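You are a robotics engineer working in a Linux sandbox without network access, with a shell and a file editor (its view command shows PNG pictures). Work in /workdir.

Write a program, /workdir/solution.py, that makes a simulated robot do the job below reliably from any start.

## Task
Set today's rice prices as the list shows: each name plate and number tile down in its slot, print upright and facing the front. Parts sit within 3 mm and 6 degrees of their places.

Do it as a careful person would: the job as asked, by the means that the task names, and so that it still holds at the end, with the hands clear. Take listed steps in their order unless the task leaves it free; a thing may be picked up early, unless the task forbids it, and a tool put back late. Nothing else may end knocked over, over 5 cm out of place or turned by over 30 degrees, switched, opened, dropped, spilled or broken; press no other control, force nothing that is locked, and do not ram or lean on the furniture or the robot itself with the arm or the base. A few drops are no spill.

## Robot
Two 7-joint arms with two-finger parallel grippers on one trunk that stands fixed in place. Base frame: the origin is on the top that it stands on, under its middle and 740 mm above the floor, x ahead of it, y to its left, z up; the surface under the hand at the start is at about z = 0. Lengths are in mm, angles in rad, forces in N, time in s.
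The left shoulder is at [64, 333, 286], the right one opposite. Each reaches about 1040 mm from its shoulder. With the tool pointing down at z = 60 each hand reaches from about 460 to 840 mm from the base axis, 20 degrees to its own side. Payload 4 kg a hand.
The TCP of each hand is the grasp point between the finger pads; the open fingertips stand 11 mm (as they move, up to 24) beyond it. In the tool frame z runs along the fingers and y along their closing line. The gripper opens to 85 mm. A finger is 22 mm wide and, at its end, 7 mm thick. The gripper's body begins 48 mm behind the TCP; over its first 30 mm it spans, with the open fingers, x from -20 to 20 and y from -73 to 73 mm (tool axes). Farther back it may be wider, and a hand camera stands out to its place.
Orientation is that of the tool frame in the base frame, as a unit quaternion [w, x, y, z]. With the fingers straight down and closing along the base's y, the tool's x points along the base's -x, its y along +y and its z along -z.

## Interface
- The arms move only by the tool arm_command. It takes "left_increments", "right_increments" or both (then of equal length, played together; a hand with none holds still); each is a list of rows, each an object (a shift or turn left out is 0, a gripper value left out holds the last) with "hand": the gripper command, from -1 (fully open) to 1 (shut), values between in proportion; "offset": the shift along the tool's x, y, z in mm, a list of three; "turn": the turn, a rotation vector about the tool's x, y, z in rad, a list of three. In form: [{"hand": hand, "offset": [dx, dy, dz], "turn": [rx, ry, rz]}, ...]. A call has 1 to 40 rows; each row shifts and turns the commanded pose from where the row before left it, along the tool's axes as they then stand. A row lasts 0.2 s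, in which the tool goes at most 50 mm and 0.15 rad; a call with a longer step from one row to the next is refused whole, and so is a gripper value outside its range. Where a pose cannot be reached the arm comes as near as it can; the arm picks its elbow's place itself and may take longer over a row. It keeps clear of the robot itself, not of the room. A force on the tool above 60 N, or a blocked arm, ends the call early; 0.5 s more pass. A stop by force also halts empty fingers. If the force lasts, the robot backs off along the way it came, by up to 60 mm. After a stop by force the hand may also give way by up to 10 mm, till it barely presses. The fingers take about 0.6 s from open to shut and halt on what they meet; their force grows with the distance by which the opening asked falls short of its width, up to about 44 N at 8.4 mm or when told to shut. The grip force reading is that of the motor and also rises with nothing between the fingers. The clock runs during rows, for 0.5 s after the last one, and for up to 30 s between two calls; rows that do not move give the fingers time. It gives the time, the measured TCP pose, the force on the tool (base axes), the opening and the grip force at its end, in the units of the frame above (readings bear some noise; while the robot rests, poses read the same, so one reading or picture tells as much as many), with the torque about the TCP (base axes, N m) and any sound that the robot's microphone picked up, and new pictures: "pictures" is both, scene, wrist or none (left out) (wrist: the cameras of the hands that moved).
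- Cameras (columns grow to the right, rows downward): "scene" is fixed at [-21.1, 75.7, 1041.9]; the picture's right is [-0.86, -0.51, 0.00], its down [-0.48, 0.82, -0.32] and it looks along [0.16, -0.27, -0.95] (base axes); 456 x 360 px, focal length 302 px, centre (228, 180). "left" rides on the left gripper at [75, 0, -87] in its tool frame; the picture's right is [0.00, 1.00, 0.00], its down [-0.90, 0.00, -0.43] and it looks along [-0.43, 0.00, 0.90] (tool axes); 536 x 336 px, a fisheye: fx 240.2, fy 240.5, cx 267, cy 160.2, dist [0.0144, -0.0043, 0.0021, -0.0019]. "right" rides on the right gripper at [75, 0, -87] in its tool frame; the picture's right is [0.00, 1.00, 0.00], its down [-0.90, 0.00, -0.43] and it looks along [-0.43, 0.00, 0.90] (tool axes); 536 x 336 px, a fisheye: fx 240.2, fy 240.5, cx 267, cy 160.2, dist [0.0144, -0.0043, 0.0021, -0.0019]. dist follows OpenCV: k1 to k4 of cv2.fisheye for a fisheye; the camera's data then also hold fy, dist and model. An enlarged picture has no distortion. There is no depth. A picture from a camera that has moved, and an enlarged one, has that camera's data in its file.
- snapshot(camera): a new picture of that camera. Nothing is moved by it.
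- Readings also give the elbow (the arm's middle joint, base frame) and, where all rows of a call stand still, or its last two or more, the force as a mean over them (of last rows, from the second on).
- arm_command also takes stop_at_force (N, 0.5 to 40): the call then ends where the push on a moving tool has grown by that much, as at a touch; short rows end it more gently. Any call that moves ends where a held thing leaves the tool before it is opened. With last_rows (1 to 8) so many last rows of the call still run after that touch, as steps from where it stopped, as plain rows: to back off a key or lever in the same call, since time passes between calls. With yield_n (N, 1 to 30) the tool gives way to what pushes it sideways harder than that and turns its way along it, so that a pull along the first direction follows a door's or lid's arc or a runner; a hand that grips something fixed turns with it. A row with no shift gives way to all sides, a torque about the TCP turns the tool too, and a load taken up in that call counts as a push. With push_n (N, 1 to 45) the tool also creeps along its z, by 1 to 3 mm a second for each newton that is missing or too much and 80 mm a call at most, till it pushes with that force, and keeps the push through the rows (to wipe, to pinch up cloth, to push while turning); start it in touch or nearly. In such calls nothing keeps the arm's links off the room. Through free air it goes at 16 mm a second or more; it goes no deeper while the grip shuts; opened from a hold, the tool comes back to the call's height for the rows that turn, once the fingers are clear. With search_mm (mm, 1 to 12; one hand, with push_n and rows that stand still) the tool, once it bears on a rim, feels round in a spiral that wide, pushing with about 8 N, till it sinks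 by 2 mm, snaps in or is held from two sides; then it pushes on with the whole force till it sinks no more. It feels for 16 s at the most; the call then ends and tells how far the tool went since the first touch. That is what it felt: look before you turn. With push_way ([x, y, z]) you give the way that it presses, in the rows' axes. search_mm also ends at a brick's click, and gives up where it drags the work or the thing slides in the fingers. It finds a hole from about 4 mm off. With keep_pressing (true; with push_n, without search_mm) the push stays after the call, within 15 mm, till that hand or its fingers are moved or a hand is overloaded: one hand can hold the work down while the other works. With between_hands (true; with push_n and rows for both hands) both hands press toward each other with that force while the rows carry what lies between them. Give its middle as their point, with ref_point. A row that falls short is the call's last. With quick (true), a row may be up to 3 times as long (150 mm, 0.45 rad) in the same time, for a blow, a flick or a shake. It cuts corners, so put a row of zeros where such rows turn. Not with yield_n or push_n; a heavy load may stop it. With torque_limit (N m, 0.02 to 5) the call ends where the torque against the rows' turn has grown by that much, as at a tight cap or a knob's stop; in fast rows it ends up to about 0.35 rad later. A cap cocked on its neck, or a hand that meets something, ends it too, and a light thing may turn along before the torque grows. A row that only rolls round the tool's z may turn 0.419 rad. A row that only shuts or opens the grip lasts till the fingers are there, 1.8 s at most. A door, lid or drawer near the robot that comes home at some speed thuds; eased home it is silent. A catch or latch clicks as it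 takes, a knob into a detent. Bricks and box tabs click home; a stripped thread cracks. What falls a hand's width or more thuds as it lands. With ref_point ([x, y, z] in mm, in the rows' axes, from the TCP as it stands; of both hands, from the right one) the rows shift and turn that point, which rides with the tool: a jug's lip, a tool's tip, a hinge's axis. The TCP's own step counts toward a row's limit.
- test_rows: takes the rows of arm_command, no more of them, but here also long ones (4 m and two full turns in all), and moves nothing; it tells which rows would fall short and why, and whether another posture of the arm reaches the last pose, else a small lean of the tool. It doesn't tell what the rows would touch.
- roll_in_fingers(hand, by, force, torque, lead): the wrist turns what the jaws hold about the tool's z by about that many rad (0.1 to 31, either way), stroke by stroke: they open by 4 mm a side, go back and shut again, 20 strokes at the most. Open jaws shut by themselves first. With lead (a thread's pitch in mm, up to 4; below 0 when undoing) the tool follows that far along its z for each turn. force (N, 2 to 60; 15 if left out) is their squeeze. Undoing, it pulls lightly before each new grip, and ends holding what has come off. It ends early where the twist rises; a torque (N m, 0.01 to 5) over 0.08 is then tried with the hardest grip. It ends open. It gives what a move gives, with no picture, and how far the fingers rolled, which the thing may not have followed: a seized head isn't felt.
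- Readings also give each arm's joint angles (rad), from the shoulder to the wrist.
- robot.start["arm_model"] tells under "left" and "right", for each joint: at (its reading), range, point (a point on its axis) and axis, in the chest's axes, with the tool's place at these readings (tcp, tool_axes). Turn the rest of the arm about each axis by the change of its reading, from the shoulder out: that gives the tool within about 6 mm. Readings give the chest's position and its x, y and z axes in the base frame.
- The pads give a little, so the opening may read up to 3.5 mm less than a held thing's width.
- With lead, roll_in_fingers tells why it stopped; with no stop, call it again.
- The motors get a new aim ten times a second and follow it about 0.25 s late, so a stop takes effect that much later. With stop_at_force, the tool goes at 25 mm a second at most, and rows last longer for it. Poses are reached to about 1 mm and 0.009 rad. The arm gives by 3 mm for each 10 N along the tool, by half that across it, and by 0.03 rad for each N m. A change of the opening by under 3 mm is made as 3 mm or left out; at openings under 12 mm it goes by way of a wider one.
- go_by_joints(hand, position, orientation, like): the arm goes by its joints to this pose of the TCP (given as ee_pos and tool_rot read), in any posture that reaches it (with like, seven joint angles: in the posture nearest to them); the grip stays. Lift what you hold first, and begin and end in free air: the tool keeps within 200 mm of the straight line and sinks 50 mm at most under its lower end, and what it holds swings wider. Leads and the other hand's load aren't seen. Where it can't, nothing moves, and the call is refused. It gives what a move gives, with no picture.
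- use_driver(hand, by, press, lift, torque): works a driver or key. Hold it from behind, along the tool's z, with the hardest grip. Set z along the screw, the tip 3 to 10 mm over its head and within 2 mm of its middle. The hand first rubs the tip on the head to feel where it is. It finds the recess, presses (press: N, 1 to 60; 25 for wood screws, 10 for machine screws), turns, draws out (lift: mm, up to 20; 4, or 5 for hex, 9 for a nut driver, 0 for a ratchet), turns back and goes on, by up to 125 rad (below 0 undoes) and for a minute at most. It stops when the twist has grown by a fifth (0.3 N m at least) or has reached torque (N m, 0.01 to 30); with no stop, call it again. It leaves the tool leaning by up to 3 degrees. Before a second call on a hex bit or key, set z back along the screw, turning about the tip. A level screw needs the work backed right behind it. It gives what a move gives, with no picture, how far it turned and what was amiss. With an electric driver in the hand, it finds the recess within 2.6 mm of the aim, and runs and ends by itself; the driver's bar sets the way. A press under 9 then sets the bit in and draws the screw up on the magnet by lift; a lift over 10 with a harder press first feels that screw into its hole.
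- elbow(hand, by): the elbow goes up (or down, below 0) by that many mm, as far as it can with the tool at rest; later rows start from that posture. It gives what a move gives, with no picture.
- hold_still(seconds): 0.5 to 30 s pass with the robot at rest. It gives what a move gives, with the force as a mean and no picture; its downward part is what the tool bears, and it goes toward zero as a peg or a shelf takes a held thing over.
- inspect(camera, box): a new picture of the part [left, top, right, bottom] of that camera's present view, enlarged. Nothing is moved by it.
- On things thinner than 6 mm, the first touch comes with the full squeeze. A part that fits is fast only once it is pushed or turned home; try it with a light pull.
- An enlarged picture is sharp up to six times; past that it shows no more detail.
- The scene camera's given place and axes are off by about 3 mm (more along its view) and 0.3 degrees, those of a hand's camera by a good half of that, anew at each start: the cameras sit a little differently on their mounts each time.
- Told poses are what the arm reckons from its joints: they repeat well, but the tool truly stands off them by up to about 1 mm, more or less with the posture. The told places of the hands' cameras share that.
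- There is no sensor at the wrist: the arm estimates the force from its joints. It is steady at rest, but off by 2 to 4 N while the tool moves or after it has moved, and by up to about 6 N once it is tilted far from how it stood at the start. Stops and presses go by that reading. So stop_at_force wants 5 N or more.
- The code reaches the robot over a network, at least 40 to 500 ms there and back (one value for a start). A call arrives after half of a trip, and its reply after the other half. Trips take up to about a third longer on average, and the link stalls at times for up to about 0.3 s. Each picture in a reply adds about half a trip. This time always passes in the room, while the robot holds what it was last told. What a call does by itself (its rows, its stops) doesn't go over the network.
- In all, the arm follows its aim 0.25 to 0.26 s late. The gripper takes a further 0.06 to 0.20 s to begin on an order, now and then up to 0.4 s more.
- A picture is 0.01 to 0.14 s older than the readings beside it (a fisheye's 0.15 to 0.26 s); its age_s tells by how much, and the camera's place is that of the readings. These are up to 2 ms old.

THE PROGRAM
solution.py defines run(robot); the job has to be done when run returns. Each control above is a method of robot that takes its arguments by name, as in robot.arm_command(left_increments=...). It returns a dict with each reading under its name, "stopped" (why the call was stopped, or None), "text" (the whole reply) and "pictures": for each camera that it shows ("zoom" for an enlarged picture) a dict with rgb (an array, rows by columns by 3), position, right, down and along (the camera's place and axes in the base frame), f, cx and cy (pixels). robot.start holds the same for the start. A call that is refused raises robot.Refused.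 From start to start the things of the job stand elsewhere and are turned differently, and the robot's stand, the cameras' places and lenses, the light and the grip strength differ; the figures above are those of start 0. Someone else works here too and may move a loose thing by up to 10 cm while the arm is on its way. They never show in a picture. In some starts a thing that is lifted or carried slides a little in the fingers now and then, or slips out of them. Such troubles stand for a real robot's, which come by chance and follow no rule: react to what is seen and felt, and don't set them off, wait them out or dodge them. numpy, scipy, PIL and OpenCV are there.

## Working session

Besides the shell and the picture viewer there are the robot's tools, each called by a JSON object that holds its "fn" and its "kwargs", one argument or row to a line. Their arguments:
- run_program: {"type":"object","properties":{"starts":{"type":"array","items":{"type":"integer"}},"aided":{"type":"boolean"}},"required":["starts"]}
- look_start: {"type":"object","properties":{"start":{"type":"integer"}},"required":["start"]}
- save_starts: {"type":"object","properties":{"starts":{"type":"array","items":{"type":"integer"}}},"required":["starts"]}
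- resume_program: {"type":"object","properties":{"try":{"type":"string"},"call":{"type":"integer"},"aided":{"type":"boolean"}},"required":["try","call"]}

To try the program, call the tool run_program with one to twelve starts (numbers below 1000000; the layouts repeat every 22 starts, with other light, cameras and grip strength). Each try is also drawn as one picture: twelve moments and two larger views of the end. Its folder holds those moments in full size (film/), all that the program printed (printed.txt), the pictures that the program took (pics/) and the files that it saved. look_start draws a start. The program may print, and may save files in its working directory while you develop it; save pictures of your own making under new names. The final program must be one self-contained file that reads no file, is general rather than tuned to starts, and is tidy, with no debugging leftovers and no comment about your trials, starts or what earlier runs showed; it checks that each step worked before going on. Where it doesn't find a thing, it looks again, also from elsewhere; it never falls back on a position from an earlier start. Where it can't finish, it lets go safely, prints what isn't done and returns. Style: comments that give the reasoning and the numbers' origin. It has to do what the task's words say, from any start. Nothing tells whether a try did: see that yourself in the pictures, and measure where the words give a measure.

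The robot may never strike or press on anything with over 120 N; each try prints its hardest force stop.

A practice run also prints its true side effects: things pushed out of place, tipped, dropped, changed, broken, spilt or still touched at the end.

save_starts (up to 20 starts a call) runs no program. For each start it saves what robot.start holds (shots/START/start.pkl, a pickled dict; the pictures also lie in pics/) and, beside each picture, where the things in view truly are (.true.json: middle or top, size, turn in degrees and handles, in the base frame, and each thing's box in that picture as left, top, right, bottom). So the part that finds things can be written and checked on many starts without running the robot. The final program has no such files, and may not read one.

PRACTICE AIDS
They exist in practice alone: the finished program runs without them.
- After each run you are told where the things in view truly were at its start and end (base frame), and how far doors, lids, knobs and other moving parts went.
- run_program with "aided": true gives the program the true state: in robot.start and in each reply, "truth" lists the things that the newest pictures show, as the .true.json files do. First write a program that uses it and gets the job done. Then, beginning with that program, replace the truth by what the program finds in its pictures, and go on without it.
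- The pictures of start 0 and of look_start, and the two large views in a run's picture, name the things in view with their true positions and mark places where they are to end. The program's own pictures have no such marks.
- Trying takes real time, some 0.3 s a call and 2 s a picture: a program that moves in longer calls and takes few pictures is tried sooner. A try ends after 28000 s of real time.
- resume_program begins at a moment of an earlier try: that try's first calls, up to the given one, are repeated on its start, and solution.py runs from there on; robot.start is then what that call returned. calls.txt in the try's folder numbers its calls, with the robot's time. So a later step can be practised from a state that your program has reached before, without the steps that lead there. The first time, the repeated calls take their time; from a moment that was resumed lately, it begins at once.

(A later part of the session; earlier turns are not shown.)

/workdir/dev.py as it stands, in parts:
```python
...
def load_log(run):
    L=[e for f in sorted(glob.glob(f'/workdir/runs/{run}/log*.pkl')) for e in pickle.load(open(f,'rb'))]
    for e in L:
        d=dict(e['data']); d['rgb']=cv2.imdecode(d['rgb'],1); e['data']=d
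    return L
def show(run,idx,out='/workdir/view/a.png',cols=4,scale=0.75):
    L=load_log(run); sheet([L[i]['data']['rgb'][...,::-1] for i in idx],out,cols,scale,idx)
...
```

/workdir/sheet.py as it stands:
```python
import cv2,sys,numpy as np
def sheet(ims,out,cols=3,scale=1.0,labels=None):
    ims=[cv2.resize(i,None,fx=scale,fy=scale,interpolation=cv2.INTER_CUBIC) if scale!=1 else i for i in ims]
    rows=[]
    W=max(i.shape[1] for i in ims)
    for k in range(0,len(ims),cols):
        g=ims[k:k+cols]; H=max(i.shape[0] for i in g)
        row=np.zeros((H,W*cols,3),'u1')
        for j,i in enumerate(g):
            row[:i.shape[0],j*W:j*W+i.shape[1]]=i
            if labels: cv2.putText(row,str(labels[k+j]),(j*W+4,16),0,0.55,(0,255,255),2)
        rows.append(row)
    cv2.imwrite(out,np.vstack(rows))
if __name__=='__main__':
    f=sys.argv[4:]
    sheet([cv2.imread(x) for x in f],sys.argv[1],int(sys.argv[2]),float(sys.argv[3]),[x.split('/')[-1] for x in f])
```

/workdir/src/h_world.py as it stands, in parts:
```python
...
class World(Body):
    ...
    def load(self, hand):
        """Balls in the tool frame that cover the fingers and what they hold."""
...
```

View /workdir/runs/032_start45/film.png

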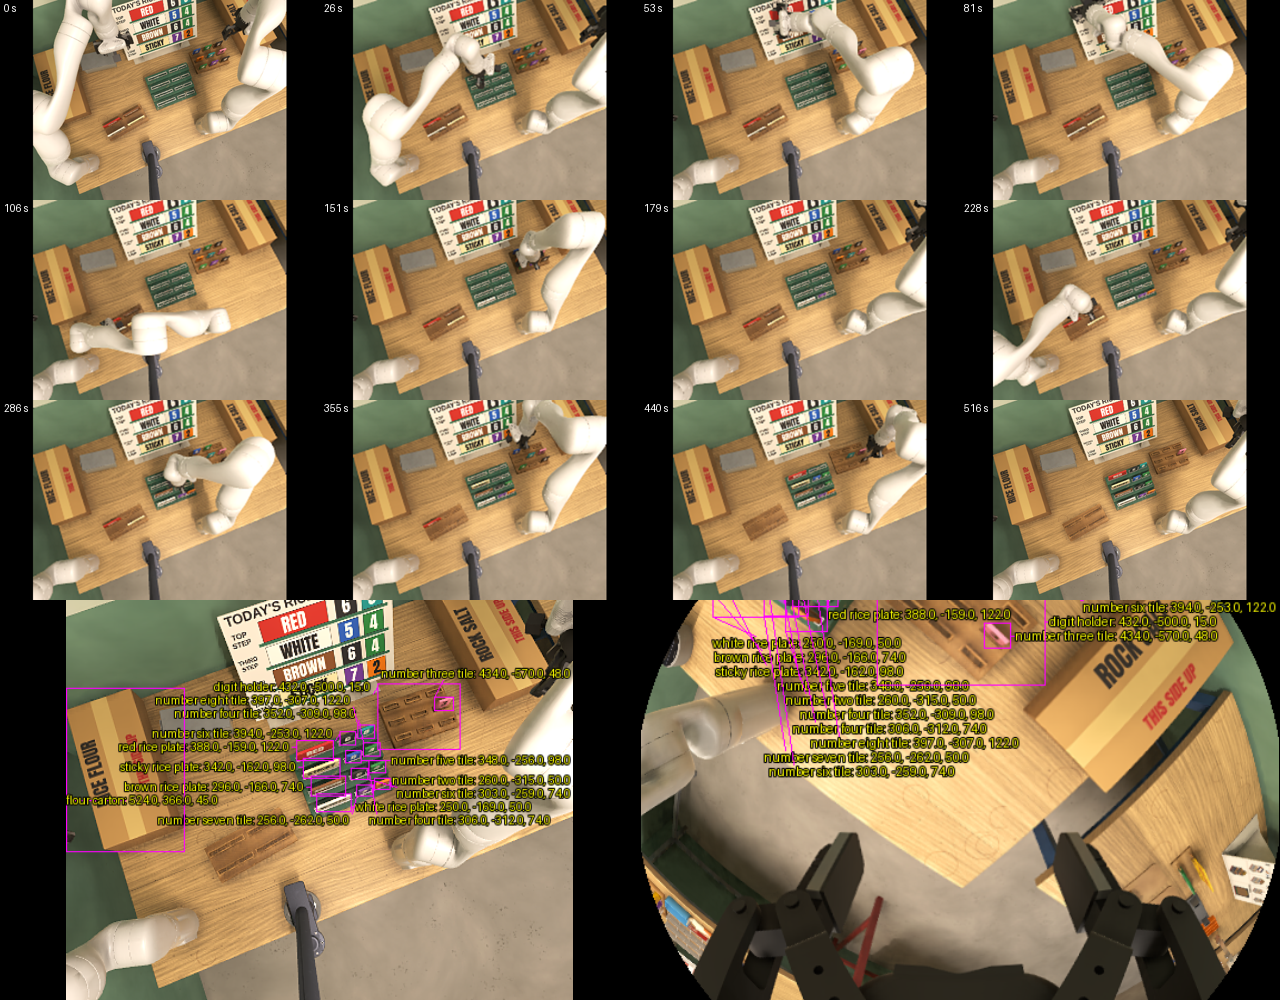

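```bash
cd /workdir && cat dev.py; cat src/c_pic.py; sed -n 1,189p src/e_loose.py
```

```text
import glob
exec(''.join(open(f).read() for f in sorted(glob.glob('/workdir/src/[a-y]_*.py'))))
import pickle, json, time, sys, os
from sheet import sheet
np.set_printoptions(suppress=True,precision=2,linewidth=170)
def start(s): return pickle.load(open(f'/workdir/shots/{s}/start.pkl','rb'))
def truth(s):
    T={}
    for c in ['scene','left','right']:
        for t in json.load(open(f'/workdir/shots/{s}/pics/000_{c}.true.json'))['things']: T[(t['name'],tuple(t['centre']))]=t
    T=list(T.values()); o={}
    for t in T:
        if 'eight' in t['name']: o['tile']=flat_pose(*t['centre'][:2],np.radians(t['yaw']))
        if 'list' in t['name']: o['list']=flat_pose(*t['centre'][:2],np.radians(t['yaw']))
    P=[t for t in T if 'rice plate' in t['name']]
    o['plate']=flat_pose(*np.mean([t['centre'][:2] for t in P],0),np.radians(P[0]['yaw']))
    return o
def xy(F): return np.array([F[0,3],F[1,3],F[2,3],np.degrees(yaw_of(F))])
def draw(p,edges,F,boxes=(),scale=1,im=None,col=(255,0,255)):
    if im is None: im=cv2.resize(p.rgb.astype('u1'),None,fx=scale,fy=scale,interpolation=cv2.INTER_CUBIC)
    P=apply(F,edges.points); ok=p.sees(P,boxes)
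    for u in p.project(P[ok]): cv2.circle(im,tuple(np.rint(((u+.5)*scale-.5)*8).astype(int)),6,col,-1,cv2.LINE_AA,3)
    return im
def load_log(run):
    L=[e for f in sorted(glob.glob(f'/workdir/runs/{run}/log*.pkl')) for e in pickle.load(open(f,'rb'))]
    for e in L:
        d=dict(e['data']); d['rgb']=cv2.imdecode(d['rgb'],1); e['data']=d
    return L
def show(run,idx,out='/workdir/view/a.png',cols=4,scale=0.75):
    L=load_log(run); sheet([L[i]['data']['rgb'][...,::-1] for i in idx],out,cols,scale,idx)
class FakeRobot:
    class Refused(Exception): pass
    def __init__(s,st): s.start=st
def job_at(s,e=None,cls=None):
    j=(cls or globals().get('Job',World))(FakeRobot(start(s if os.path.exists(f'/workdir/shots/{s}') else s%22)))
    if e: set_state(j,e)
    return j
def set_state(j,e):
    j.frames=dict(e['frames']); j.reading.update(e['reading'])
    if 'pieces' in e:
        for p,d in zip(j.pieces,e['pieces']): p.__dict__.update(d)
        j.cast=e['cast']; j.mount=dict(e['mounts'])
    else:
        for p,so in zip(j.pieces,e['sockets']): p.socket=so; p.lost=so is None; p.frame=pose((300,0,0)) if so is None else None
        if e['mount'] is not None: j.mount[e['camera']]=e['mount']
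def pic(j,e):
    set_state(j,e); return j.picture(e['camera'],e['data'])
def restore(run):
    s=int(run.split('start')[1]); L=load_log(run); j=job_at(s)
    lr=pickle.load(open(f'/workdir/runs/{run}/learnt.pkl','rb')); j.usual=lr['usual']; j.wanted=[j.pieces[i] for i in lr['wanted']]; j.lookouts=lr['lookouts']
    for p,d in zip(j.pieces,lr['density']): p.density=d
    return j,L
# ---------------------------------------------------------------------------- pictures
WOOD = np.array([4.9, 0.25, 0.45], np.float32)    # the table top's usual tone


def tones(rgb):
    """Brightness, redness and yellowness as logarithms, so that shade and colour cast only shift
    them. The 12 keeps the grain of dark pixels out."""
    red, green, blue = np.moveaxis(np.log(np.asarray(rgb, np.float32) + 12), -1, 0)
    return np.stack([(red + green + blue) / 3, red - green, green - blue], -1)


def colour_cast(picture):
    """What a camera adds to all tones. The wood just ahead of the robot is the grey card; farther out
    a view may show much floor, whose tone is too like it."""
    table = grid(np.arange(50, 480, 8), np.arange(-560, 561, 8), [0])
    off = picture.tone_at(table[picture.sees(table)]) - WOOD
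    cast = np.zeros(3, np.float32)
    for _ in range(3):
        wood = off[np.all(np.abs(off - cast) < (0.7, 0.22, 0.32), axis=1)]
        cast = np.median(wood, axis=0) if len(wood) > 100 else cast
    return picture.cast + cast


def crossing(box, eye, rays):
    """How far from the eye each ray enters the box; infinite where it misses."""
    middle, half = box
    origin, rays = (eye - middle[:3, 3]) @ middle[:3, :3], rays @ middle[:3, :3] + 1e-12
    one, other = (-half - origin) / rays, (half - origin) / rays
    enter, leave = np.minimum(one, other).max(-1), np.maximum(one, other).min(-1)
    return np.where((enter < leave) & (leave > 0), enter, np.inf)


class Picture:
    """A picture with its camera. mount corrects the told camera pose, in the camera's own axes.
    boxes and balls cover the robot, which hides what is behind it."""

    def __init__(self, data, mount=np.eye(4), cast=0.0, boxes=(), balls=()):
        self.data, self.cast, self.boxes, self.balls = data, cast, list(boxes), balls
        self.rgb = np.asarray(data["rgb"], np.float32)
        self.told = pose_of_axes(data["position"], data["right"], data["down"], data["along"])
        self.told[:3, :3] = Rotation.from_matrix(self.told[:3, :3]).as_matrix()
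        self.camera = self.told @ mount
        self.eye = self.camera[:3, 3]
        self.focal = np.array([data["f"], data.get("fy", data["f"])])
        self.centre = np.array([data["cx"], data["cy"]])
        self.size = np.array(self.rgb.shape[1::-1])
        self.fisheye = data.get("model") == "fisheye"

    def tones(self):
        return tones(cv2.GaussianBlur(self.rgb, (0, 0), 0.7)) - self.cast

    def bend(self, angle):
        return 1 + sum(k * angle ** (2 * i + 2) for i, k in enumerate(self.data["dist"]))

    def project(self, points, camera=None):
        seen = apply(inverse(self.camera if camera is None else camera), points)
        if self.fisheye:
            radius = np.maximum(np.linalg.norm(seen[..., :2], axis=-1, keepdims=True), 1e-9)
            angle = np.minimum(np.arctan2(radius, seen[..., 2:]), 1.5)
            return seen[..., :2] / radius * angle * self.bend(angle) * self.focal + self.centre
        return seen[..., :2] / np.maximum(seen[..., 2:], 1e-3) * self.focal + self.centre

    def rays(self, pixels):
        """Unit directions in the base frame."""
        flat = (np.asarray(pixels, float) - self.centre) / self.focal
        along = np.ones(flat.shape[:-1] + (1,))
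        if self.fisheye:
            radius = np.maximum(np.linalg.norm(flat, axis=-1, keepdims=True), 1e-9)
            angle = radius / self.bend(radius / self.bend(radius))
            flat, along = flat / radius * np.sin(angle), np.cos(angle)
        return unit(np.concatenate([flat, along], -1)) @ self.camera[:3, :3].T

    def shows(self, pixels):
        inside = ((pixels >= 1) & (pixels <= self.size - 2)).all(-1)
        if self.fisheye:    # the lens's image circle ends about 1.1 rad off its axis
            inside &= np.linalg.norm((pixels - self.centre) / self.focal, axis=-1) < 1.08
        return inside

    def read(self, pixels, layer=None):
        """The colours (or the values of a layer of the picture's size) at these pixels."""
        layer = self.rgb if layer is None else layer
        flat = np.clip(pixels, -10, 10000).astype(np.float32).reshape(-1, 2)
        rows = np.resize(flat, (len(flat) // 1000 + 1, 1000, 2))    # remap takes no very long row
        values = cv2.remap(layer, rows, None, cv2.INTER_LINEAR)
        return values.reshape(-1, *layer.shape[2:])[:len(flat)].reshape(pixels.shape[:-1] + layer.shape[2:])

    def tone_at(self, points):
        return tones(self.read(self.project(points))) - self.cast

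    def depth(self, rays, boxes, balls=()):
        """How far each ray goes till it meets one of the boxes or balls."""
        depth = np.full(len(rays), np.inf)

        def grazing(middle, radius):
            toward = middle - self.eye
            along = rays @ toward
            return np.flatnonzero((toward @ toward - along ** 2 < radius ** 2) & (along > -radius)), along

        for box in boxes:
            near, _ = grazing(box[0][:3, 3], np.linalg.norm(box[1]))
            depth[near] = np.minimum(depth[near], crossing(box, self.eye, rays[near]))
        for ball in balls:
            near, along = grazing(ball[:3], ball[3])
            depth[near] = np.minimum(depth[near], along[near])
        return depth

    def sees(self, points, boxes=()):
        """Which points lie in the picture with nothing between them and the camera. Boxes are taken
        0.1 smaller, so that their own surface counts as seen."""
        depth = self.depth(unit(points - self.eye), grown(boxes, -0.1) + self.boxes, self.balls)
        return self.shows(self.project(points)) & (depth > np.linalg.norm(points - self.eye, axis=-1) - 0.1)

    def render(self, groups=()):
        """For each pixel the distance to what it should show, and what that is: 0 for the table,
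        1 and up for these groups of boxes, -1 for the robot or nothing."""
        pixels = grid(np.arange(self.size[1]), np.arange(self.size[0]))[:, ::-1]
        rays = self.rays(pixels)
        depths = [self.depth(rays, self.boxes, self.balls), self.eye[2] / np.maximum(-rays[:, 2], 0.05)]
        depths = np.array(depths + [self.depth(rays, boxes) for boxes in groups], np.float32)
        labels = np.where(self.shows(pixels), depths.argmin(0) - 1, -1)
        return depths.min(0).reshape(self.size[::-1]), labels.reshape(self.size[::-1])


# ---------------------------------------------------------------------------- telling and finding pieces
def shades(tone):
    """The tones that a paint takes on in full light, with and without gloss, and down to deep shade,
    where much of the light comes off the wood and is warm."""
    light, red, yellow = tone
    green = light - (red - yellow) / 3
    linear = (np.maximum(np.exp([green + red, green, green - yellow]) - 12, 1) / 255) ** 2.2    # sRGB's gamma
    lit = grid(np.r_[np.geomspace(0.06, 1.6, 24), np.geomspace(0.4, 1.3, 12)], (0, 0, 0.006, 0.015, 0.04))
    warm = grid(np.geomspace(0.06, 0.5, 12), np.linspace(0.1, 0.5, 5))
    colours = np.r_[lit[:, :1] * (linear + lit[:, 1:]), warm[:, :1] * linear * np.exp(warm[:, 1:] * (1, 0, -1.3))]
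    return tones(255 * np.minimum(colours, 1) ** (1 / 2.2))


def tone_gap(one, other):
    """Brightness depends much on the light, so it counts little."""
    return np.linalg.norm((one - other) * (0.2, 1, 1), axis=-1)


def top_tone(picture, kind, frame):
    """The tone of a piece's top, which is blank and lit like the list; None if it is hidden."""
    half = SIZE[kind][0] / 2 - 3
    points = apply(frame, grid(np.linspace(-half, half, 16), (-1.5, 0, 1.5), [HEIGHT / 2]))
    points = points[picture.sees(points)]
    return np.median(picture.tone_at(points), axis=0) if len(points) > 10 else None


TONE_LOW, TONE_STEP, TONE_BINS = np.array([2.2, -1.7, -1.5]), np.array([0.15, 0.05, 0.05]), (26, 70, 72)


def tone_bins(tone):
    return tuple(np.moveaxis(np.clip((tone - TONE_LOW) / TONE_STEP, 0, np.array(TONE_BINS) - 1).astype(int), -1, 0))


def tone_density(samples, blur):
    """How often each tone occurs: a histogram, blurred by so many bins."""
    counts = np.bincount(np.ravel_multi_index(tone_bins(samples), TONE_BINS), minlength=np.prod(TONE_BINS))
    return gaussian_filter(counts.reshape(TONE_BINS).astype(np.float32) / max(len(samples), 1), blur)


def skin(kind, spacing):
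    """Points on a piece's surface; their normals, as long as the area that each stands for; and
    which of them may bear print, whichever way up the piece is."""
    size = SIZE[kind]
    ticks = [((np.arange(count) + 0.5) / count - 0.5) * side for count, side in zip(np.ceil(size / spacing), size)]
    points, normals = [], []
    for axis, sign in itertools.product(range(3), (-1, 1)):
        face = grid(*[[sign * size[i] / 2] if i == axis else ticks[i] for i in range(3)])
        points.append(face)
        normals.append(np.tile(np.eye(3)[axis] * sign * size.prod() / size[axis] / len(face), (len(face), 1)))
    points = np.concatenate(points)
    inked = (np.abs(points[:, 0]) < PRINT_WIDTH[kind] / 2) & (np.abs(points[:, 2]) < HEIGHT / 2 - 4)
    return points, np.concatenate(normals), inked


class Clue:
    """For each pixel of a picture the odds, from -1 to 1, that it shows a wanted piece rather than
    what should be there. usual holds the tone densities of the table and of each group of boxes.
    The robot's pixels count for nothing, unless the piece is aloft and so may be in front of them."""

    def __init__(self, picture, groups, usual, wanted, aloft=False):
        self.picture = picture
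        self.depth, labels = picture.render(groups)
        bins = tone_bins(picture.tones())
        # The small terms make a tone that fits neither count against the piece.
        odds = np.log((wanted[bins] + 3e-6) / (np.array(usual)[(np.maximum(labels, 0),) + bins] + 1e-5))
        least = 0.7 * ramp(wanted[bins], 1e-5, 1e-4) - 1    # and one that fits both counts little
        self.odds = (np.clip(odds / 1.5, least, 1) * ((labels >= 0) | aloft)).astype(np.float32)

    def at(self, points, odds=None):
        """The odds at these points, and which of them nothing known hides (with 4 mm of doubt)."""
        pixels = self.picture.project(points)
        seen = np.linalg.norm(points - self.picture.eye, axis=-1) < self.picture.read(pixels, self.depth) + 4
        return self.picture.read(pixels, self.odds if odds is None else odds) * seen, seen


def held_clue(picture, box, paint):
    """In a hand a piece is lit otherwise and may have anything behind it. So the tones are learnt from
    this picture: those near its paint where it should be, and all that lie 10 or more outside that."""
    tone = picture.tones()
    own = (picture.render([[box]])[1] == 1) & (paint[tone_bins(tone)] > 1e-5)
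    rest = picture.render([grown([box], 10)])[1] != 1
    blur = (0.8, 0.7, 0.7)
    return Clue(picture, [], [tone_density(tone[rest], blur)], paint / 4 + tone_density(tone[own], blur), aloft=True)


def change_clue(clue, before, moved):
    """The same view with odds that go by change rather than by colour: by how far a pixel's tone lies outside
    all that an earlier picture from there has within 2 px. Boxes that are known to have moved count for nothing."""
    old, new, near = before.tones(), clue.picture.tones(), np.ones((5, 5))
    new -= np.median(new - old, axis=(0, 1))
    beyond = (np.maximum(new - cv2.dilate(old, near), cv2.erode(old, near) - new) * (0.5, 1, 1)).max(-1)
    changed = copy.copy(clue)
    changed.odds = (2 * ramp(beyond, 0.03, 0.2) - 1) * (clue.picture.render([grown(moved, 6)])[1] == 0)
    return changed


def agreement(clues, places):
    """How strongly the clues agree that the piece is at each place."""
    total, views = np.zeros(len(places)), np.zeros(len(places))
    for clue in clues:
        blur = 4 * clue.picture.focal[0] / np.linalg.norm(places.mean(0) - clue.picture.eye)    # 4 mm, in px
        odds, seen = clue.at(places, cv2.GaussianBlur(np.maximum(clue.odds, -0.3), (0, 0), blur))
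        total, views = total + odds, views + seen
    return total / np.sqrt(np.maximum(views, 2))


def peaks(places, scores, count):
    """The best few places, about a piece's size apart."""
    found = []
    while len(found) < count and scores.max() > 0.1:
        found.append(places[scores.argmax()])
        scores = scores * (np.linalg.norm(places - found[-1], axis=1) > 45)
    return found


def cover(clues, kind, middles, turns, spacing):
    """For pieces in these poses: the odds summed over their visible area, and that area. A wrong colour
    counts little where print may be, and not at all on a face seen so aslant that it mirrors."""
    points, normals, inked = skin(kind, spacing)
    places, facing = points @ turns.transpose(0, 2, 1) + middles[:, None], normals @ turns.transpose(0, 2, 1)
    total = visible = 0
    for clue in clues:
        odds, seen = clue.at(places)
        toward = clue.picture.eye - places
        area = np.maximum((unit(toward) * facing).sum(-1), 0) * seen
        matt = ramp(area / np.linalg.norm(normals, axis=1), 0.25, 0.45)
        squares = (toward ** 2).sum(-1)
        area *= squares.mean() / squares    # what is nearer fills more of the picture
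        total = total + (area * np.where(odds > 0, odds, odds * matt * np.where(inked, 0.35, 1))).sum(1)
        visible = visible + (area * np.maximum(matt, odds)).sum(1)
    return total, visible


def lying(clues, kind, near):
    """Four poses near a place in which a piece covers the clues' odds best. Of 8000 random poses,
    most of them flat or on edge, the best are kept and shaken, by ever less."""
    chance, children = np.random.default_rng(0), 60
    middles = near + chance.normal(size=(8000, 3)) * SIZE[kind].sum() / 9
    middles[:, 2] = np.abs(middles[:, 2])
    resting = chance.random((6000, 3)) * (np.pi, 0, 0) + np.tile([(0, 0, 0), (0, 1, 0), (0, 0, 1)], (2000, 1)) * np.pi / 2
    turns = Rotation.from_quat(np.r_[Rotation.from_euler("ZYX", resting).as_quat(), chance.normal(size=(2000, 4))])
    best = np.argsort(-cover(clues, kind, middles, turns.as_matrix(), 12)[0])[:16]
    for step in np.geomspace(8, 0.7, 16):
        parents = np.repeat(best, children)
        shake = chance.normal(size=(len(parents), 2, 3)) * chance.random((len(parents), 2, 1)) * step
        shake[::children] = 0
        middles, turns = middles[parents] + shake[:, 0], Rotation.from_rotvec(shake[:, 1] / 20) * turns[parents]
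        scores = cover(clues, kind, middles, turns.as_matrix(), 9 if step > 2 else 5)[0].reshape(-1, children)
        best = (np.arange(len(scores)) * children + scores.argmax(1))[np.argsort(-scores.max(1))]
        best = best[:max(4, len(best) - 1)]
    return [pose(middles[i], turns[i].as_rotvec()) for i in best]


def slid(clues, kind, frame, free):
    """Six poses near frame in which a piece covers the clues' odds best, of those that differ from it
    in the free directions only, by up to 18 mm and nearly a quarter turn."""
    ticks = [np.arange(-9, 10)] * 3 + [np.arange(-36, 37, 1.5)] * 3
    steps = grid(*[tick if is_free else [0] for tick, is_free in zip(ticks, free)])
    changes = steps * np.repeat((2, 0.04), 3)
    middles, turns = apply(frame, changes[:, :3]), frame[:3, :3] @ Rotation.from_rotvec(changes[:, 3:]).as_matrix()
    scores = -3 * np.linalg.norm(steps, axis=1)
    for batch in np.array_split(np.arange(len(steps)), 30):
        scores[batch] += cover(clues, kind, middles[batch], turns[batch], 4)[0]
    found = []
    for _ in range(6):
        found.append(nudged(frame, changes[scores.argmax()]))
        scores[np.abs(steps - steps[scores.argmax()]).max(1) < 1.6] = -np.inf
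    return found


def against_flips(picture, kind, frame, others):
    """For each of the FLIPS, how many 1 mm rows of the face in view speak against it. The print
    reaches from 8 below the front's middle to 20 above it, and all else is blank."""
    toward = unit(apply(inverse(frame), picture.eye))[1]
    against = np.zeros(4)
    if abs(toward) < 0.25:
        return against
    half = SIZE[kind][0] / 2 - 4
    for z in np.r_[-19:-12, -5:6, 13:20]:
        points = apply(frame, grid(np.arange(-half, half + 1), [np.sign(toward) * THICK / 2], [z]))
        if picture.sees(points, others).all():
            # Print is lighter or darker than both ends of its row; a shadow's edge is not.
            light = gaussian_filter1d(picture.tone_at(points)[:, 0], 0.7)
            inked = max(light.max() - light[[0, -1]].max(), light[[0, -1]].min() - light.min()) > 0.25
            for number, flip in enumerate(FLIPS):
                against[number] += inked != (toward * flip[1, 1] < 0 and z * flip[2, 2] > -8)
    return against
```

```bash
cd /workdir && cat > t72.py <<'E'
from dev import *
run=sys.argv[1]
L=load_log(run); lr=pickle.load(open(f'runs/{run}/learnt.pkl','rb'))
n=lr['nalbum']; print(n,len(L))
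print('cells',np.array(lr['cells'])[[0,3,6,9]])
print('cast',L[n]['cast'])
for p in L[n]['pieces'][:4]: print(p['home'],p['tone'])
print([ (i,L[i]['camera']) for i in range(n)])
show(run,[n-3,n-2,n-1,len(L)-1],cols=2,scale=1)
E
OMP_NUM_THREADS=1 python t72.py 032_start45
```

```text
12 49
cells [[5.07 0.12 0.35]
 [4.29 0.45 0.45]
 [5.27 0.05 0.11]
 [4.42 1.1  0.14]]
cast {'scene': array([ 0.09, -0.01, -0.04], dtype=float32), 'left': array([ 0.13, -0.01, -0.01], dtype=float32), 'right': array([0.22, 0.02, 0.02], dtype=float32)}
('plate', 0) [5.23 0.06 0.17]
('plate', 1) [ 5.33 -0.02  0.11]
('plate', 2) [4.43 1.06 0.22]
('plate', 3) [4.66 0.43 0.48]
[(0, 'scene'), (1, 'left'), (2, 'right'), (3, 'left'), (4, 'left'), (5, 'left'), (6, 'right'), (7, 'right'), (8, 'right'), (9, 'right'), (10, 'right'), (11, 'right')]
```

View /workdir/view/a.png

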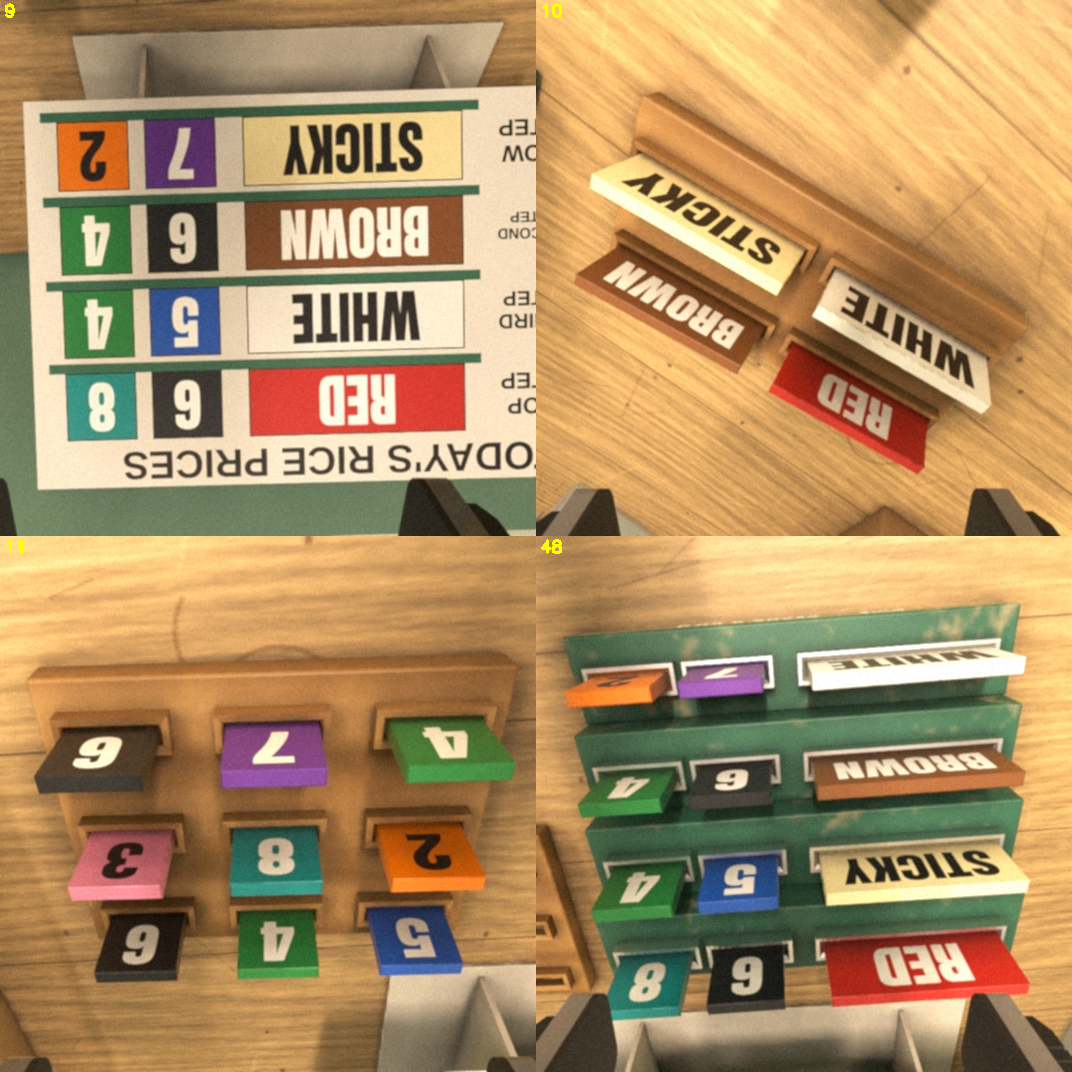

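```bash
cd /workdir && ls runs/*/learnt.pkl | wc -l; ls runs/*/learnt.pkl | sed 's/runs.//;s/.learnt.pkl//' | tr '\n' ' '; df -h . | tail -1; cat src/d_fit.py | sed -n 1,255p
```

```text
48
012_start1 012_start2 014_start10 014_start11 014_start2 015_start12 015_start15 015_start16 016_start17 016_start18 016_start19 016_start22 016_start23 016_start24 016_start25 016_start26 016_start27 016_start28 016_start29 016_start30 020_start22 020_start23 020_start33 020_start34 022_start22 022_start34 022_start35 022_start36 022_start37 022_start38 028_start34 028_start37 028_start39 028_start40 028_start41 028_start44 032_start40 032_start45 032_start46 032_start47 032_start48 032_start49 032_start50 032_start51 032_start52 032_start53 032_start54 032_start55 /dev/vda        252G  5.9G   76G   8% /
# ---------------------------------------------------------------------------- fitting models to edges
class Edges:
    """Points on a model's edges, with each edge's direction, in the model's own frame. With bright,
    the edges run anticlockwise (seen from above) round something redder than its surroundings."""

    def __init__(self, lines, spacing, bright=False):
        points, ways = [], []
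        for one, other in lines:
            count = max(3, int(np.linalg.norm(other - one) / spacing))
            points.append(one + np.outer((np.arange(count) + 0.75) / (count + 0.5), other - one))
            ways.append(np.tile(unit(other - one), (count, 1)))
        self.points, self.ways, self.bright = np.concatenate(points), np.concatenate(ways), bright


def ring(corners):
    return list(zip(corners, np.roll(corners, -1, axis=0)))


def top_corners(box):
    return apply(box[0], box[1] * np.array([(-1, -1, 1), (1, -1, 1), (1, 1, 1), (-1, 1, 1)]))


def box_lines(box):
    top = top_corners(box)
    bottom = top - 2 * box[1][2] * box[0][:3, 2]
    return ring(top) + list(zip(top, bottom)) + ring(bottom)


class Sighting:
    """How strong an edge the picture has across each visible point of a model near a pose."""

    def __init__(self, picture, edges, frame, boxes, reach):
        self.picture = picture
        points, ways = apply(frame, edges.points), edges.ways @ frame[:3, :3].T
        self.pixels = picture.project(points)
        run = picture.project(points + ways) - self.pixels
        self.scale = picture.focal[0] / np.linalg.norm(points - picture.eye, axis=1)    # px per mm
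        keep = picture.sees(points, boxes) & (np.linalg.norm(run, axis=1) > 0.25 * self.scale)
        self.points, self.pixels, self.scale, run = edges.points[keep], self.pixels[keep], self.scale[keep], run[keep]
        # Each direction gets the same say, or long edges would drown the short ones that cross them.
        axis = np.abs(edges.ways[keep]).argmax(1)
        self.share = 1 / np.maximum(np.bincount(axis, minlength=3), 0.04 * len(keep) + 2)[axis]
        along = unit(run)
        self.across = np.c_[-along[:, 1], along[:, 0]]
        self.typical = np.median(self.scale) if keep.any() else 1.0
        self.pitch = max(0.5, reach * self.typical / 40)
        count = int((reach * self.typical + 3) / self.pitch)
        self.offsets = np.arange(-count, count + 1) * self.pitch
        lines = self.pixels[:, None] + self.offsets[:, None] * self.across[:, None]
        colours = np.mean([picture.read(lines + aside * along[:, None]) for aside in (-2, -1, 0, 1, 2)], axis=0)
        slope = gaussian_filter1d(colours, max(1.0, 0.9 / self.pitch), axis=1, order=1)
        rise = np.maximum(-slope[..., 0], 0) if edges.bright else np.linalg.norm(slope, axis=-1) * 0.7
        # The step in grey levels that this slope stands for; wood grain makes up to about 15.
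        self.step = rise * 2.5 * max(1.0, 1.2 / self.pitch) * picture.shows(lines)
        self.strength = self.step ** 2 / (self.step ** 2 + (60 if edges.bright else 22) ** 2)

    def shift(self, frame, camera=None):
        """How many px across its edge each point lies from where it was looked for."""
        return ((self.picture.project(apply(frame, self.points), camera) - self.pixels) * self.across).sum(1)

    def support(self, shifts, blur=0.0):
        """The points' edge strengths at these shifts, summed by their shares; blur is in mm."""
        strength = self.strength
        if blur:
            strength = gaussian_filter1d(strength, max(0.3, blur * self.typical / self.pitch), axis=1)
        index = np.rint((shifts - self.offsets[0]) / self.pitch).astype(int)
        return strength[np.arange(len(strength)), np.clip(index, 0, len(self.offsets) - 1)] @ self.share

    def lock(self, frame, within):
        """Tie each point to the strongest edge near where the pose puts it."""
        away = (self.offsets - self.shift(frame)[:, None]) / np.maximum(within * self.scale, 1.5)[:, None]
        step, rows = self.step, np.arange(len(self.step))
        peaks = np.zeros(step.shape, bool)
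        peaks[:, 1:-1] = (step[:, 1:-1] > step[:, :-2]) & (step[:, 1:-1] >= step[:, 2:])
        merit = peaks * self.strength * np.exp(-away ** 2 / 2)
        best = np.clip(merit.argmax(1), 1, step.shape[1] - 2)
        before, at, after = step[rows, best - 1], step[rows, best], step[rows, best + 1]
        part = np.clip((before - after) / np.minimum(2 * (before - 2 * at + after), -1e-6), -0.5, 0.5)
        self.found = self.offsets[best] + part * self.pitch
        self.weight = self.strength[rows, best] * (merit[rows, best] > 0.1)

    def misfit(self, frame, camera=None, firm=False):
        """Residuals in units of the edges' noise (1 px); unless firm, strays are flattened."""
        error = self.shift(frame, camera) - self.found
        return self.weight * (error if firm else np.sign(error) * np.sqrt(np.log1p(error ** 2)))


class Model:
    """A rigid thing: its boxes, which hide its own far edges, its edges, and its half size."""

    def __init__(self, boxes, edges, lever):
        self.boxes, self.edges, self.lever = boxes, edges, lever

    def sight(self, pictures, frame, reach, others):
        return [Sighting(picture, self.edges, frame, placed(frame, self.boxes) + list(others), reach)
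                for picture in pictures]

    def align(self, pictures, frame, spans, others=()):
        """Try all poses within spans (shifts along and turns about the model's own axes) and
        return the one whose edges the pictures show best. The other boxes hide edges."""
        sizes = np.array(spans) * np.repeat((1, self.lever), 3)
        fine = max(sizes.max() / 9, 0.5)
        tries = grid(*[np.linspace(-span, span, 2 * int(np.ceil(size / fine)) + 1) for span, size in zip(spans, sizes)])
        total = -1e-6 * np.abs(tries).sum(1)    # where nothing is seen, the pose stays
        for seen in self.sight(pictures, frame, np.linalg.norm(sizes), others):
            small = np.diag((0.5, 0.5, 0.5, 0.005, 0.005, 0.005))
            slopes = np.array([seen.shift(nudged(frame, change)) / change.max() for change in small])
            total += np.concatenate([seen.support(some @ slopes, fine / 2)
                                     for some in np.array_split(tries, len(tries) // 2000 + 1)])
        return nudged(frame, tries[total.argmax()])

    def polish(self, pictures, frame, freedom, others=()):
        """Least squares on the nearest edges; freedom is how far each of the six directions may
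        be expected to move. Returns the pose and the edges' mean strength, from 0 to 1."""
        freedom, change = np.array(freedom, float), np.zeros(6)
        for within in (1.2, 0.6):
            now = nudged(frame, change * freedom)
            sightings = self.sight(pictures, now, 3.0, others)
            for seen in sightings:
                seen.lock(now, within)
            change = least_squares(lambda c: np.concatenate(
                [seen.misfit(nudged(frame, c * freedom)) for seen in sightings] + [c]), change, max_nfev=25).x
        frame = nudged(frame, change * freedom)
        support = sum(seen.support(seen.shift(frame)) for seen in sightings)
        return frame, support / max(sum(seen.share.sum() for seen in sightings), 1.5)


def piece_model(kind):
    """A piece's edges are rounded, which makes it look 0.2 smaller all round."""
    box, = grown([piece_box(np.eye(4), kind)], -0.2)
    return Model([box], Edges(box_lines(box), 4), np.linalg.norm(box[1]))


# ---------------------------------------------------------------------------- finding board, holders and list
def layers(picture):
    """For each pixel how much it looks like each kind of surface, from its tone against the table's."""
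    light, red, yellow = np.moveaxis(picture.tones() - WOOD, -1, 0)
    foreign = ramp(np.hypot(red - 0.04, 0.8 * yellow), 0.14, 0.26)
    green = ramp(red, -0.30, -0.42) * ramp(yellow, -0.65, -0.5)
    return {"green": green, "wood": 1 - foreign, "foreign": foreign,
            "brown": (1 - foreign) * ramp(red * 3 - light, 0.1, 0.45),
            "paper": ramp(light, -0.1, 0.15) * ramp(yellow, -0.1, -0.2) * ramp(red, -0.45, -0.35)}


def border(length, depth):
    return Edges(ring(top_corners(block(pose(), (length, depth, 0)))), 24).points


class Thing(Model):
    """A model that stands on the table, with marks (layer, weight, points) that say what its
    surfaces and surroundings look like."""

    def __init__(self, boxes, edges, lever, marks):
        super().__init__(boxes, edges, lever)
        self.marks = marks

    def guesses(self, pictures, middle, extent, yaw_span, others):
        """The best six poses for the marks, on a 4 mm and 3 degree grid about the pose middle."""
        cell, pad = 4.0, 70    # the pad is wider than any thing's half
        shape = (2 * np.array(extent) / cell).astype(int) + 1
        corner = middle[:2, 3] - extent
        table = np.stack(np.meshgrid(*[corner[i] + (np.arange(shape[i] + 2 * pad) - pad) * cell for i in (0, 1)],
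                                     indexing="ij"), -1)
        maps = {}
        for picture in pictures:
            look, clear = layers(picture), (picture.render()[1] >= 0).astype(np.float32)
            for z in {z for _, _, points in self.marks for z in points[:, 2]}:
                pixels = picture.project(np.dstack([table, np.full(table.shape[:2], z)]))
                shown = picture.read(pixels, clear)
                for layer in {layer for layer, _, points in self.marks if z in points[:, 2]}:
                    maps[layer, z] = maps.get((layer, z), 0) + (picture.read(pixels, look[layer]) - 0.5) * shown
        yaws = yaw_of(middle) + np.radians(np.arange(-yaw_span, yaw_span + 1, 3))
        scores = np.zeros((len(yaws), *shape), np.float32)
        for score, yaw in zip(scores, yaws):
            for layer, weight, points in self.marks:
                cells = np.rint(apply(flat_pose(0, 0, yaw), points)[:, :2] / cell).astype(int) + pad
                for (i, j), z in zip(cells, points[:, 2]):
                    score += maps[layer, z][i:i + shape[0], j:j + shape[1]] * np.float32(weight / len(points))
        # No thing's middle can be within 40 of another thing, unless that is as small as a piece.
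        large = [box for box in others if box[1].max() > 60]
        scores[:, outside(np.dstack([table, np.full(table.shape[:2], 10)])[pad:-pad, pad:-pad], large) < 40] = -np.inf
        found = []
        for _ in range(6):
            k, i, j = np.unravel_index(scores.argmax(), scores.shape)
            found.append(flat_pose(*(corner + cell * np.array([i, j])), yaws[k]))
            scores[max(k - 2, 0):k + 3, max(i - 3, 0):i + 4, max(j - 3, 0):j + 4] = -np.inf
        return found

    def likeness(self, pictures, frame, others):
        """How well the visible marks agree with the pictures: 1 for all, 0 for no better than chance."""
        total = 0.0
        looks = [layers(picture) for picture in pictures]
        for layer, weight, points in self.marks:
            points = apply(frame, points)
            hiding = list(others) + ([] if layer == "foreign" else placed(frame, self.boxes))
            values = np.concatenate([picture.read(picture.project(points), look[layer])[picture.sees(points, hiding)]
                                     for picture, look in zip(pictures, looks)])
            total += weight * (2 * values - 1).sum() / max(len(values), len(points) / 4)
        return total / sum(abs(weight) for _, weight, _ in self.marks)

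    def settle(self, pictures, frame, span, others=()):
        """The pose on the table, within span of the given one, at which the edges fit; and how well."""
        frame = flat_pose(*frame[:2, 3], yaw_of(frame))
        while span > 2:
            frame = self.align(pictures, frame, (span, span, 0, 0, 0, span / self.lever), others)
            span /= 3
        return self.polish(pictures, frame, (2, 2, 0.3, 0, 0, 0.02), others)

    def find(self, pictures, middle, extent, yaw_span, others):
        """The best pose in this part of the table, and a mark from 0 to 1 for how sure it is."""
        results = []
        for guess in [middle] + self.guesses(pictures, middle, extent, yaw_span, others):
            frame, support = self.settle(pictures, guess, 10, others)
            results.append((frame, np.sqrt(support * max(self.likeness(pictures, frame, others), 0))))
        return surest(results)


def board_thing(filled):
    """The green board with its white rims, and pieces in the slots whose numbers are in filled."""
    treads = np.concatenate([grid(np.linspace(-112, 112, 15), (y - 15, y + 14), [z]) for y, z in TREADS])
    rims = Edges([line for box in RIM_BOXES for line in ring(top_corners(box))], 8, bright=True)
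    marks = [("green", 2, treads), ("green", -1, border(BOARD_WIDTH + 50, 4 * STEP_RUN + 50))]
    return Thing(BODIES["board"] + [piece_box(SLOTS[i][1], SLOTS[i][0]) for i in filled], rims, 130, marks)


def holder_thing(kind, filled):
    """A brown holder with pieces in the seats whose numbers are in filled. A knocked piece may lean by
    12 degrees in its seat, so the pieces' edges count only where there are enough to outvote one."""
    length, depth, top = BASES[kind]
    pieces = [box for i in filled for box in placed(SEATS[kind][i], piece_model(kind).boxes)]
    empty = [box for i, box in enumerate(SEAT_BOXES[kind]) if i not in filled]
    lines = [line for box in BODIES[kind][:1] + (pieces if len(pieces) > 2 else []) for line in box_lines(box)]
    lines += [line for box in empty + grown(empty, (-4, -4, 0)) for line in ring(top_corners(box))]    # 4 mm walls
    rows = np.array(SEAT_ROWS[kind][1])
    lanes = np.r_[(rows[1:] + rows[:-1]) / 2, 8 - depth / 2, depth / 2 - 8]
    around = border(length + 24, depth + 24)
    marks = [("brown", 1, grid(np.linspace(8 - length / 2, length / 2 - 8, 14), lanes, [top])),
             ("brown", -0.7, around), ("wood", 0.5, around)]
    if filled:
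        body = grid(np.arange(8 - SIZE[kind][0] / 2, SIZE[kind][0] / 2, 12), [0], (8, 24))
        marks.append(("foreign", min(1.0, 0.2 * len(filled)), np.concatenate([apply(box[0], body) for box in pieces])))
    return Thing(BODIES[kind] + pieces, Edges(lines, 8), 120, marks)


def list_thing():
    """White paper between the coloured cells, and a green bar under each row."""
    outlines = [(-210, 210, 0, 300)] + CELLS + [(-138, 201, bottom - 7.5, bottom) for _, _, bottom, _ in CELLS[::3]]
    lines = [line for a, b, c, d in outlines for line in ring(on_sheet([(a, c), (b, c), (b, d), (a, d)]))]
    heights = 41 + 65 * np.arange(4)
    marks = [("paper", 2, on_sheet(grid((-205, -140, -133, 54, 126, 195, 203), heights))),
             ("paper", -1, on_sheet(grid((71, 77, 108, 114, 139, 145, 176, 182), heights))),
             ("green", 0.7, on_sheet(grid(np.linspace(-130, 195, 10), heights - 30)))]
    return Thing(LIST_BOXES[:1], Edges(lines, 16), 220, marks)
```

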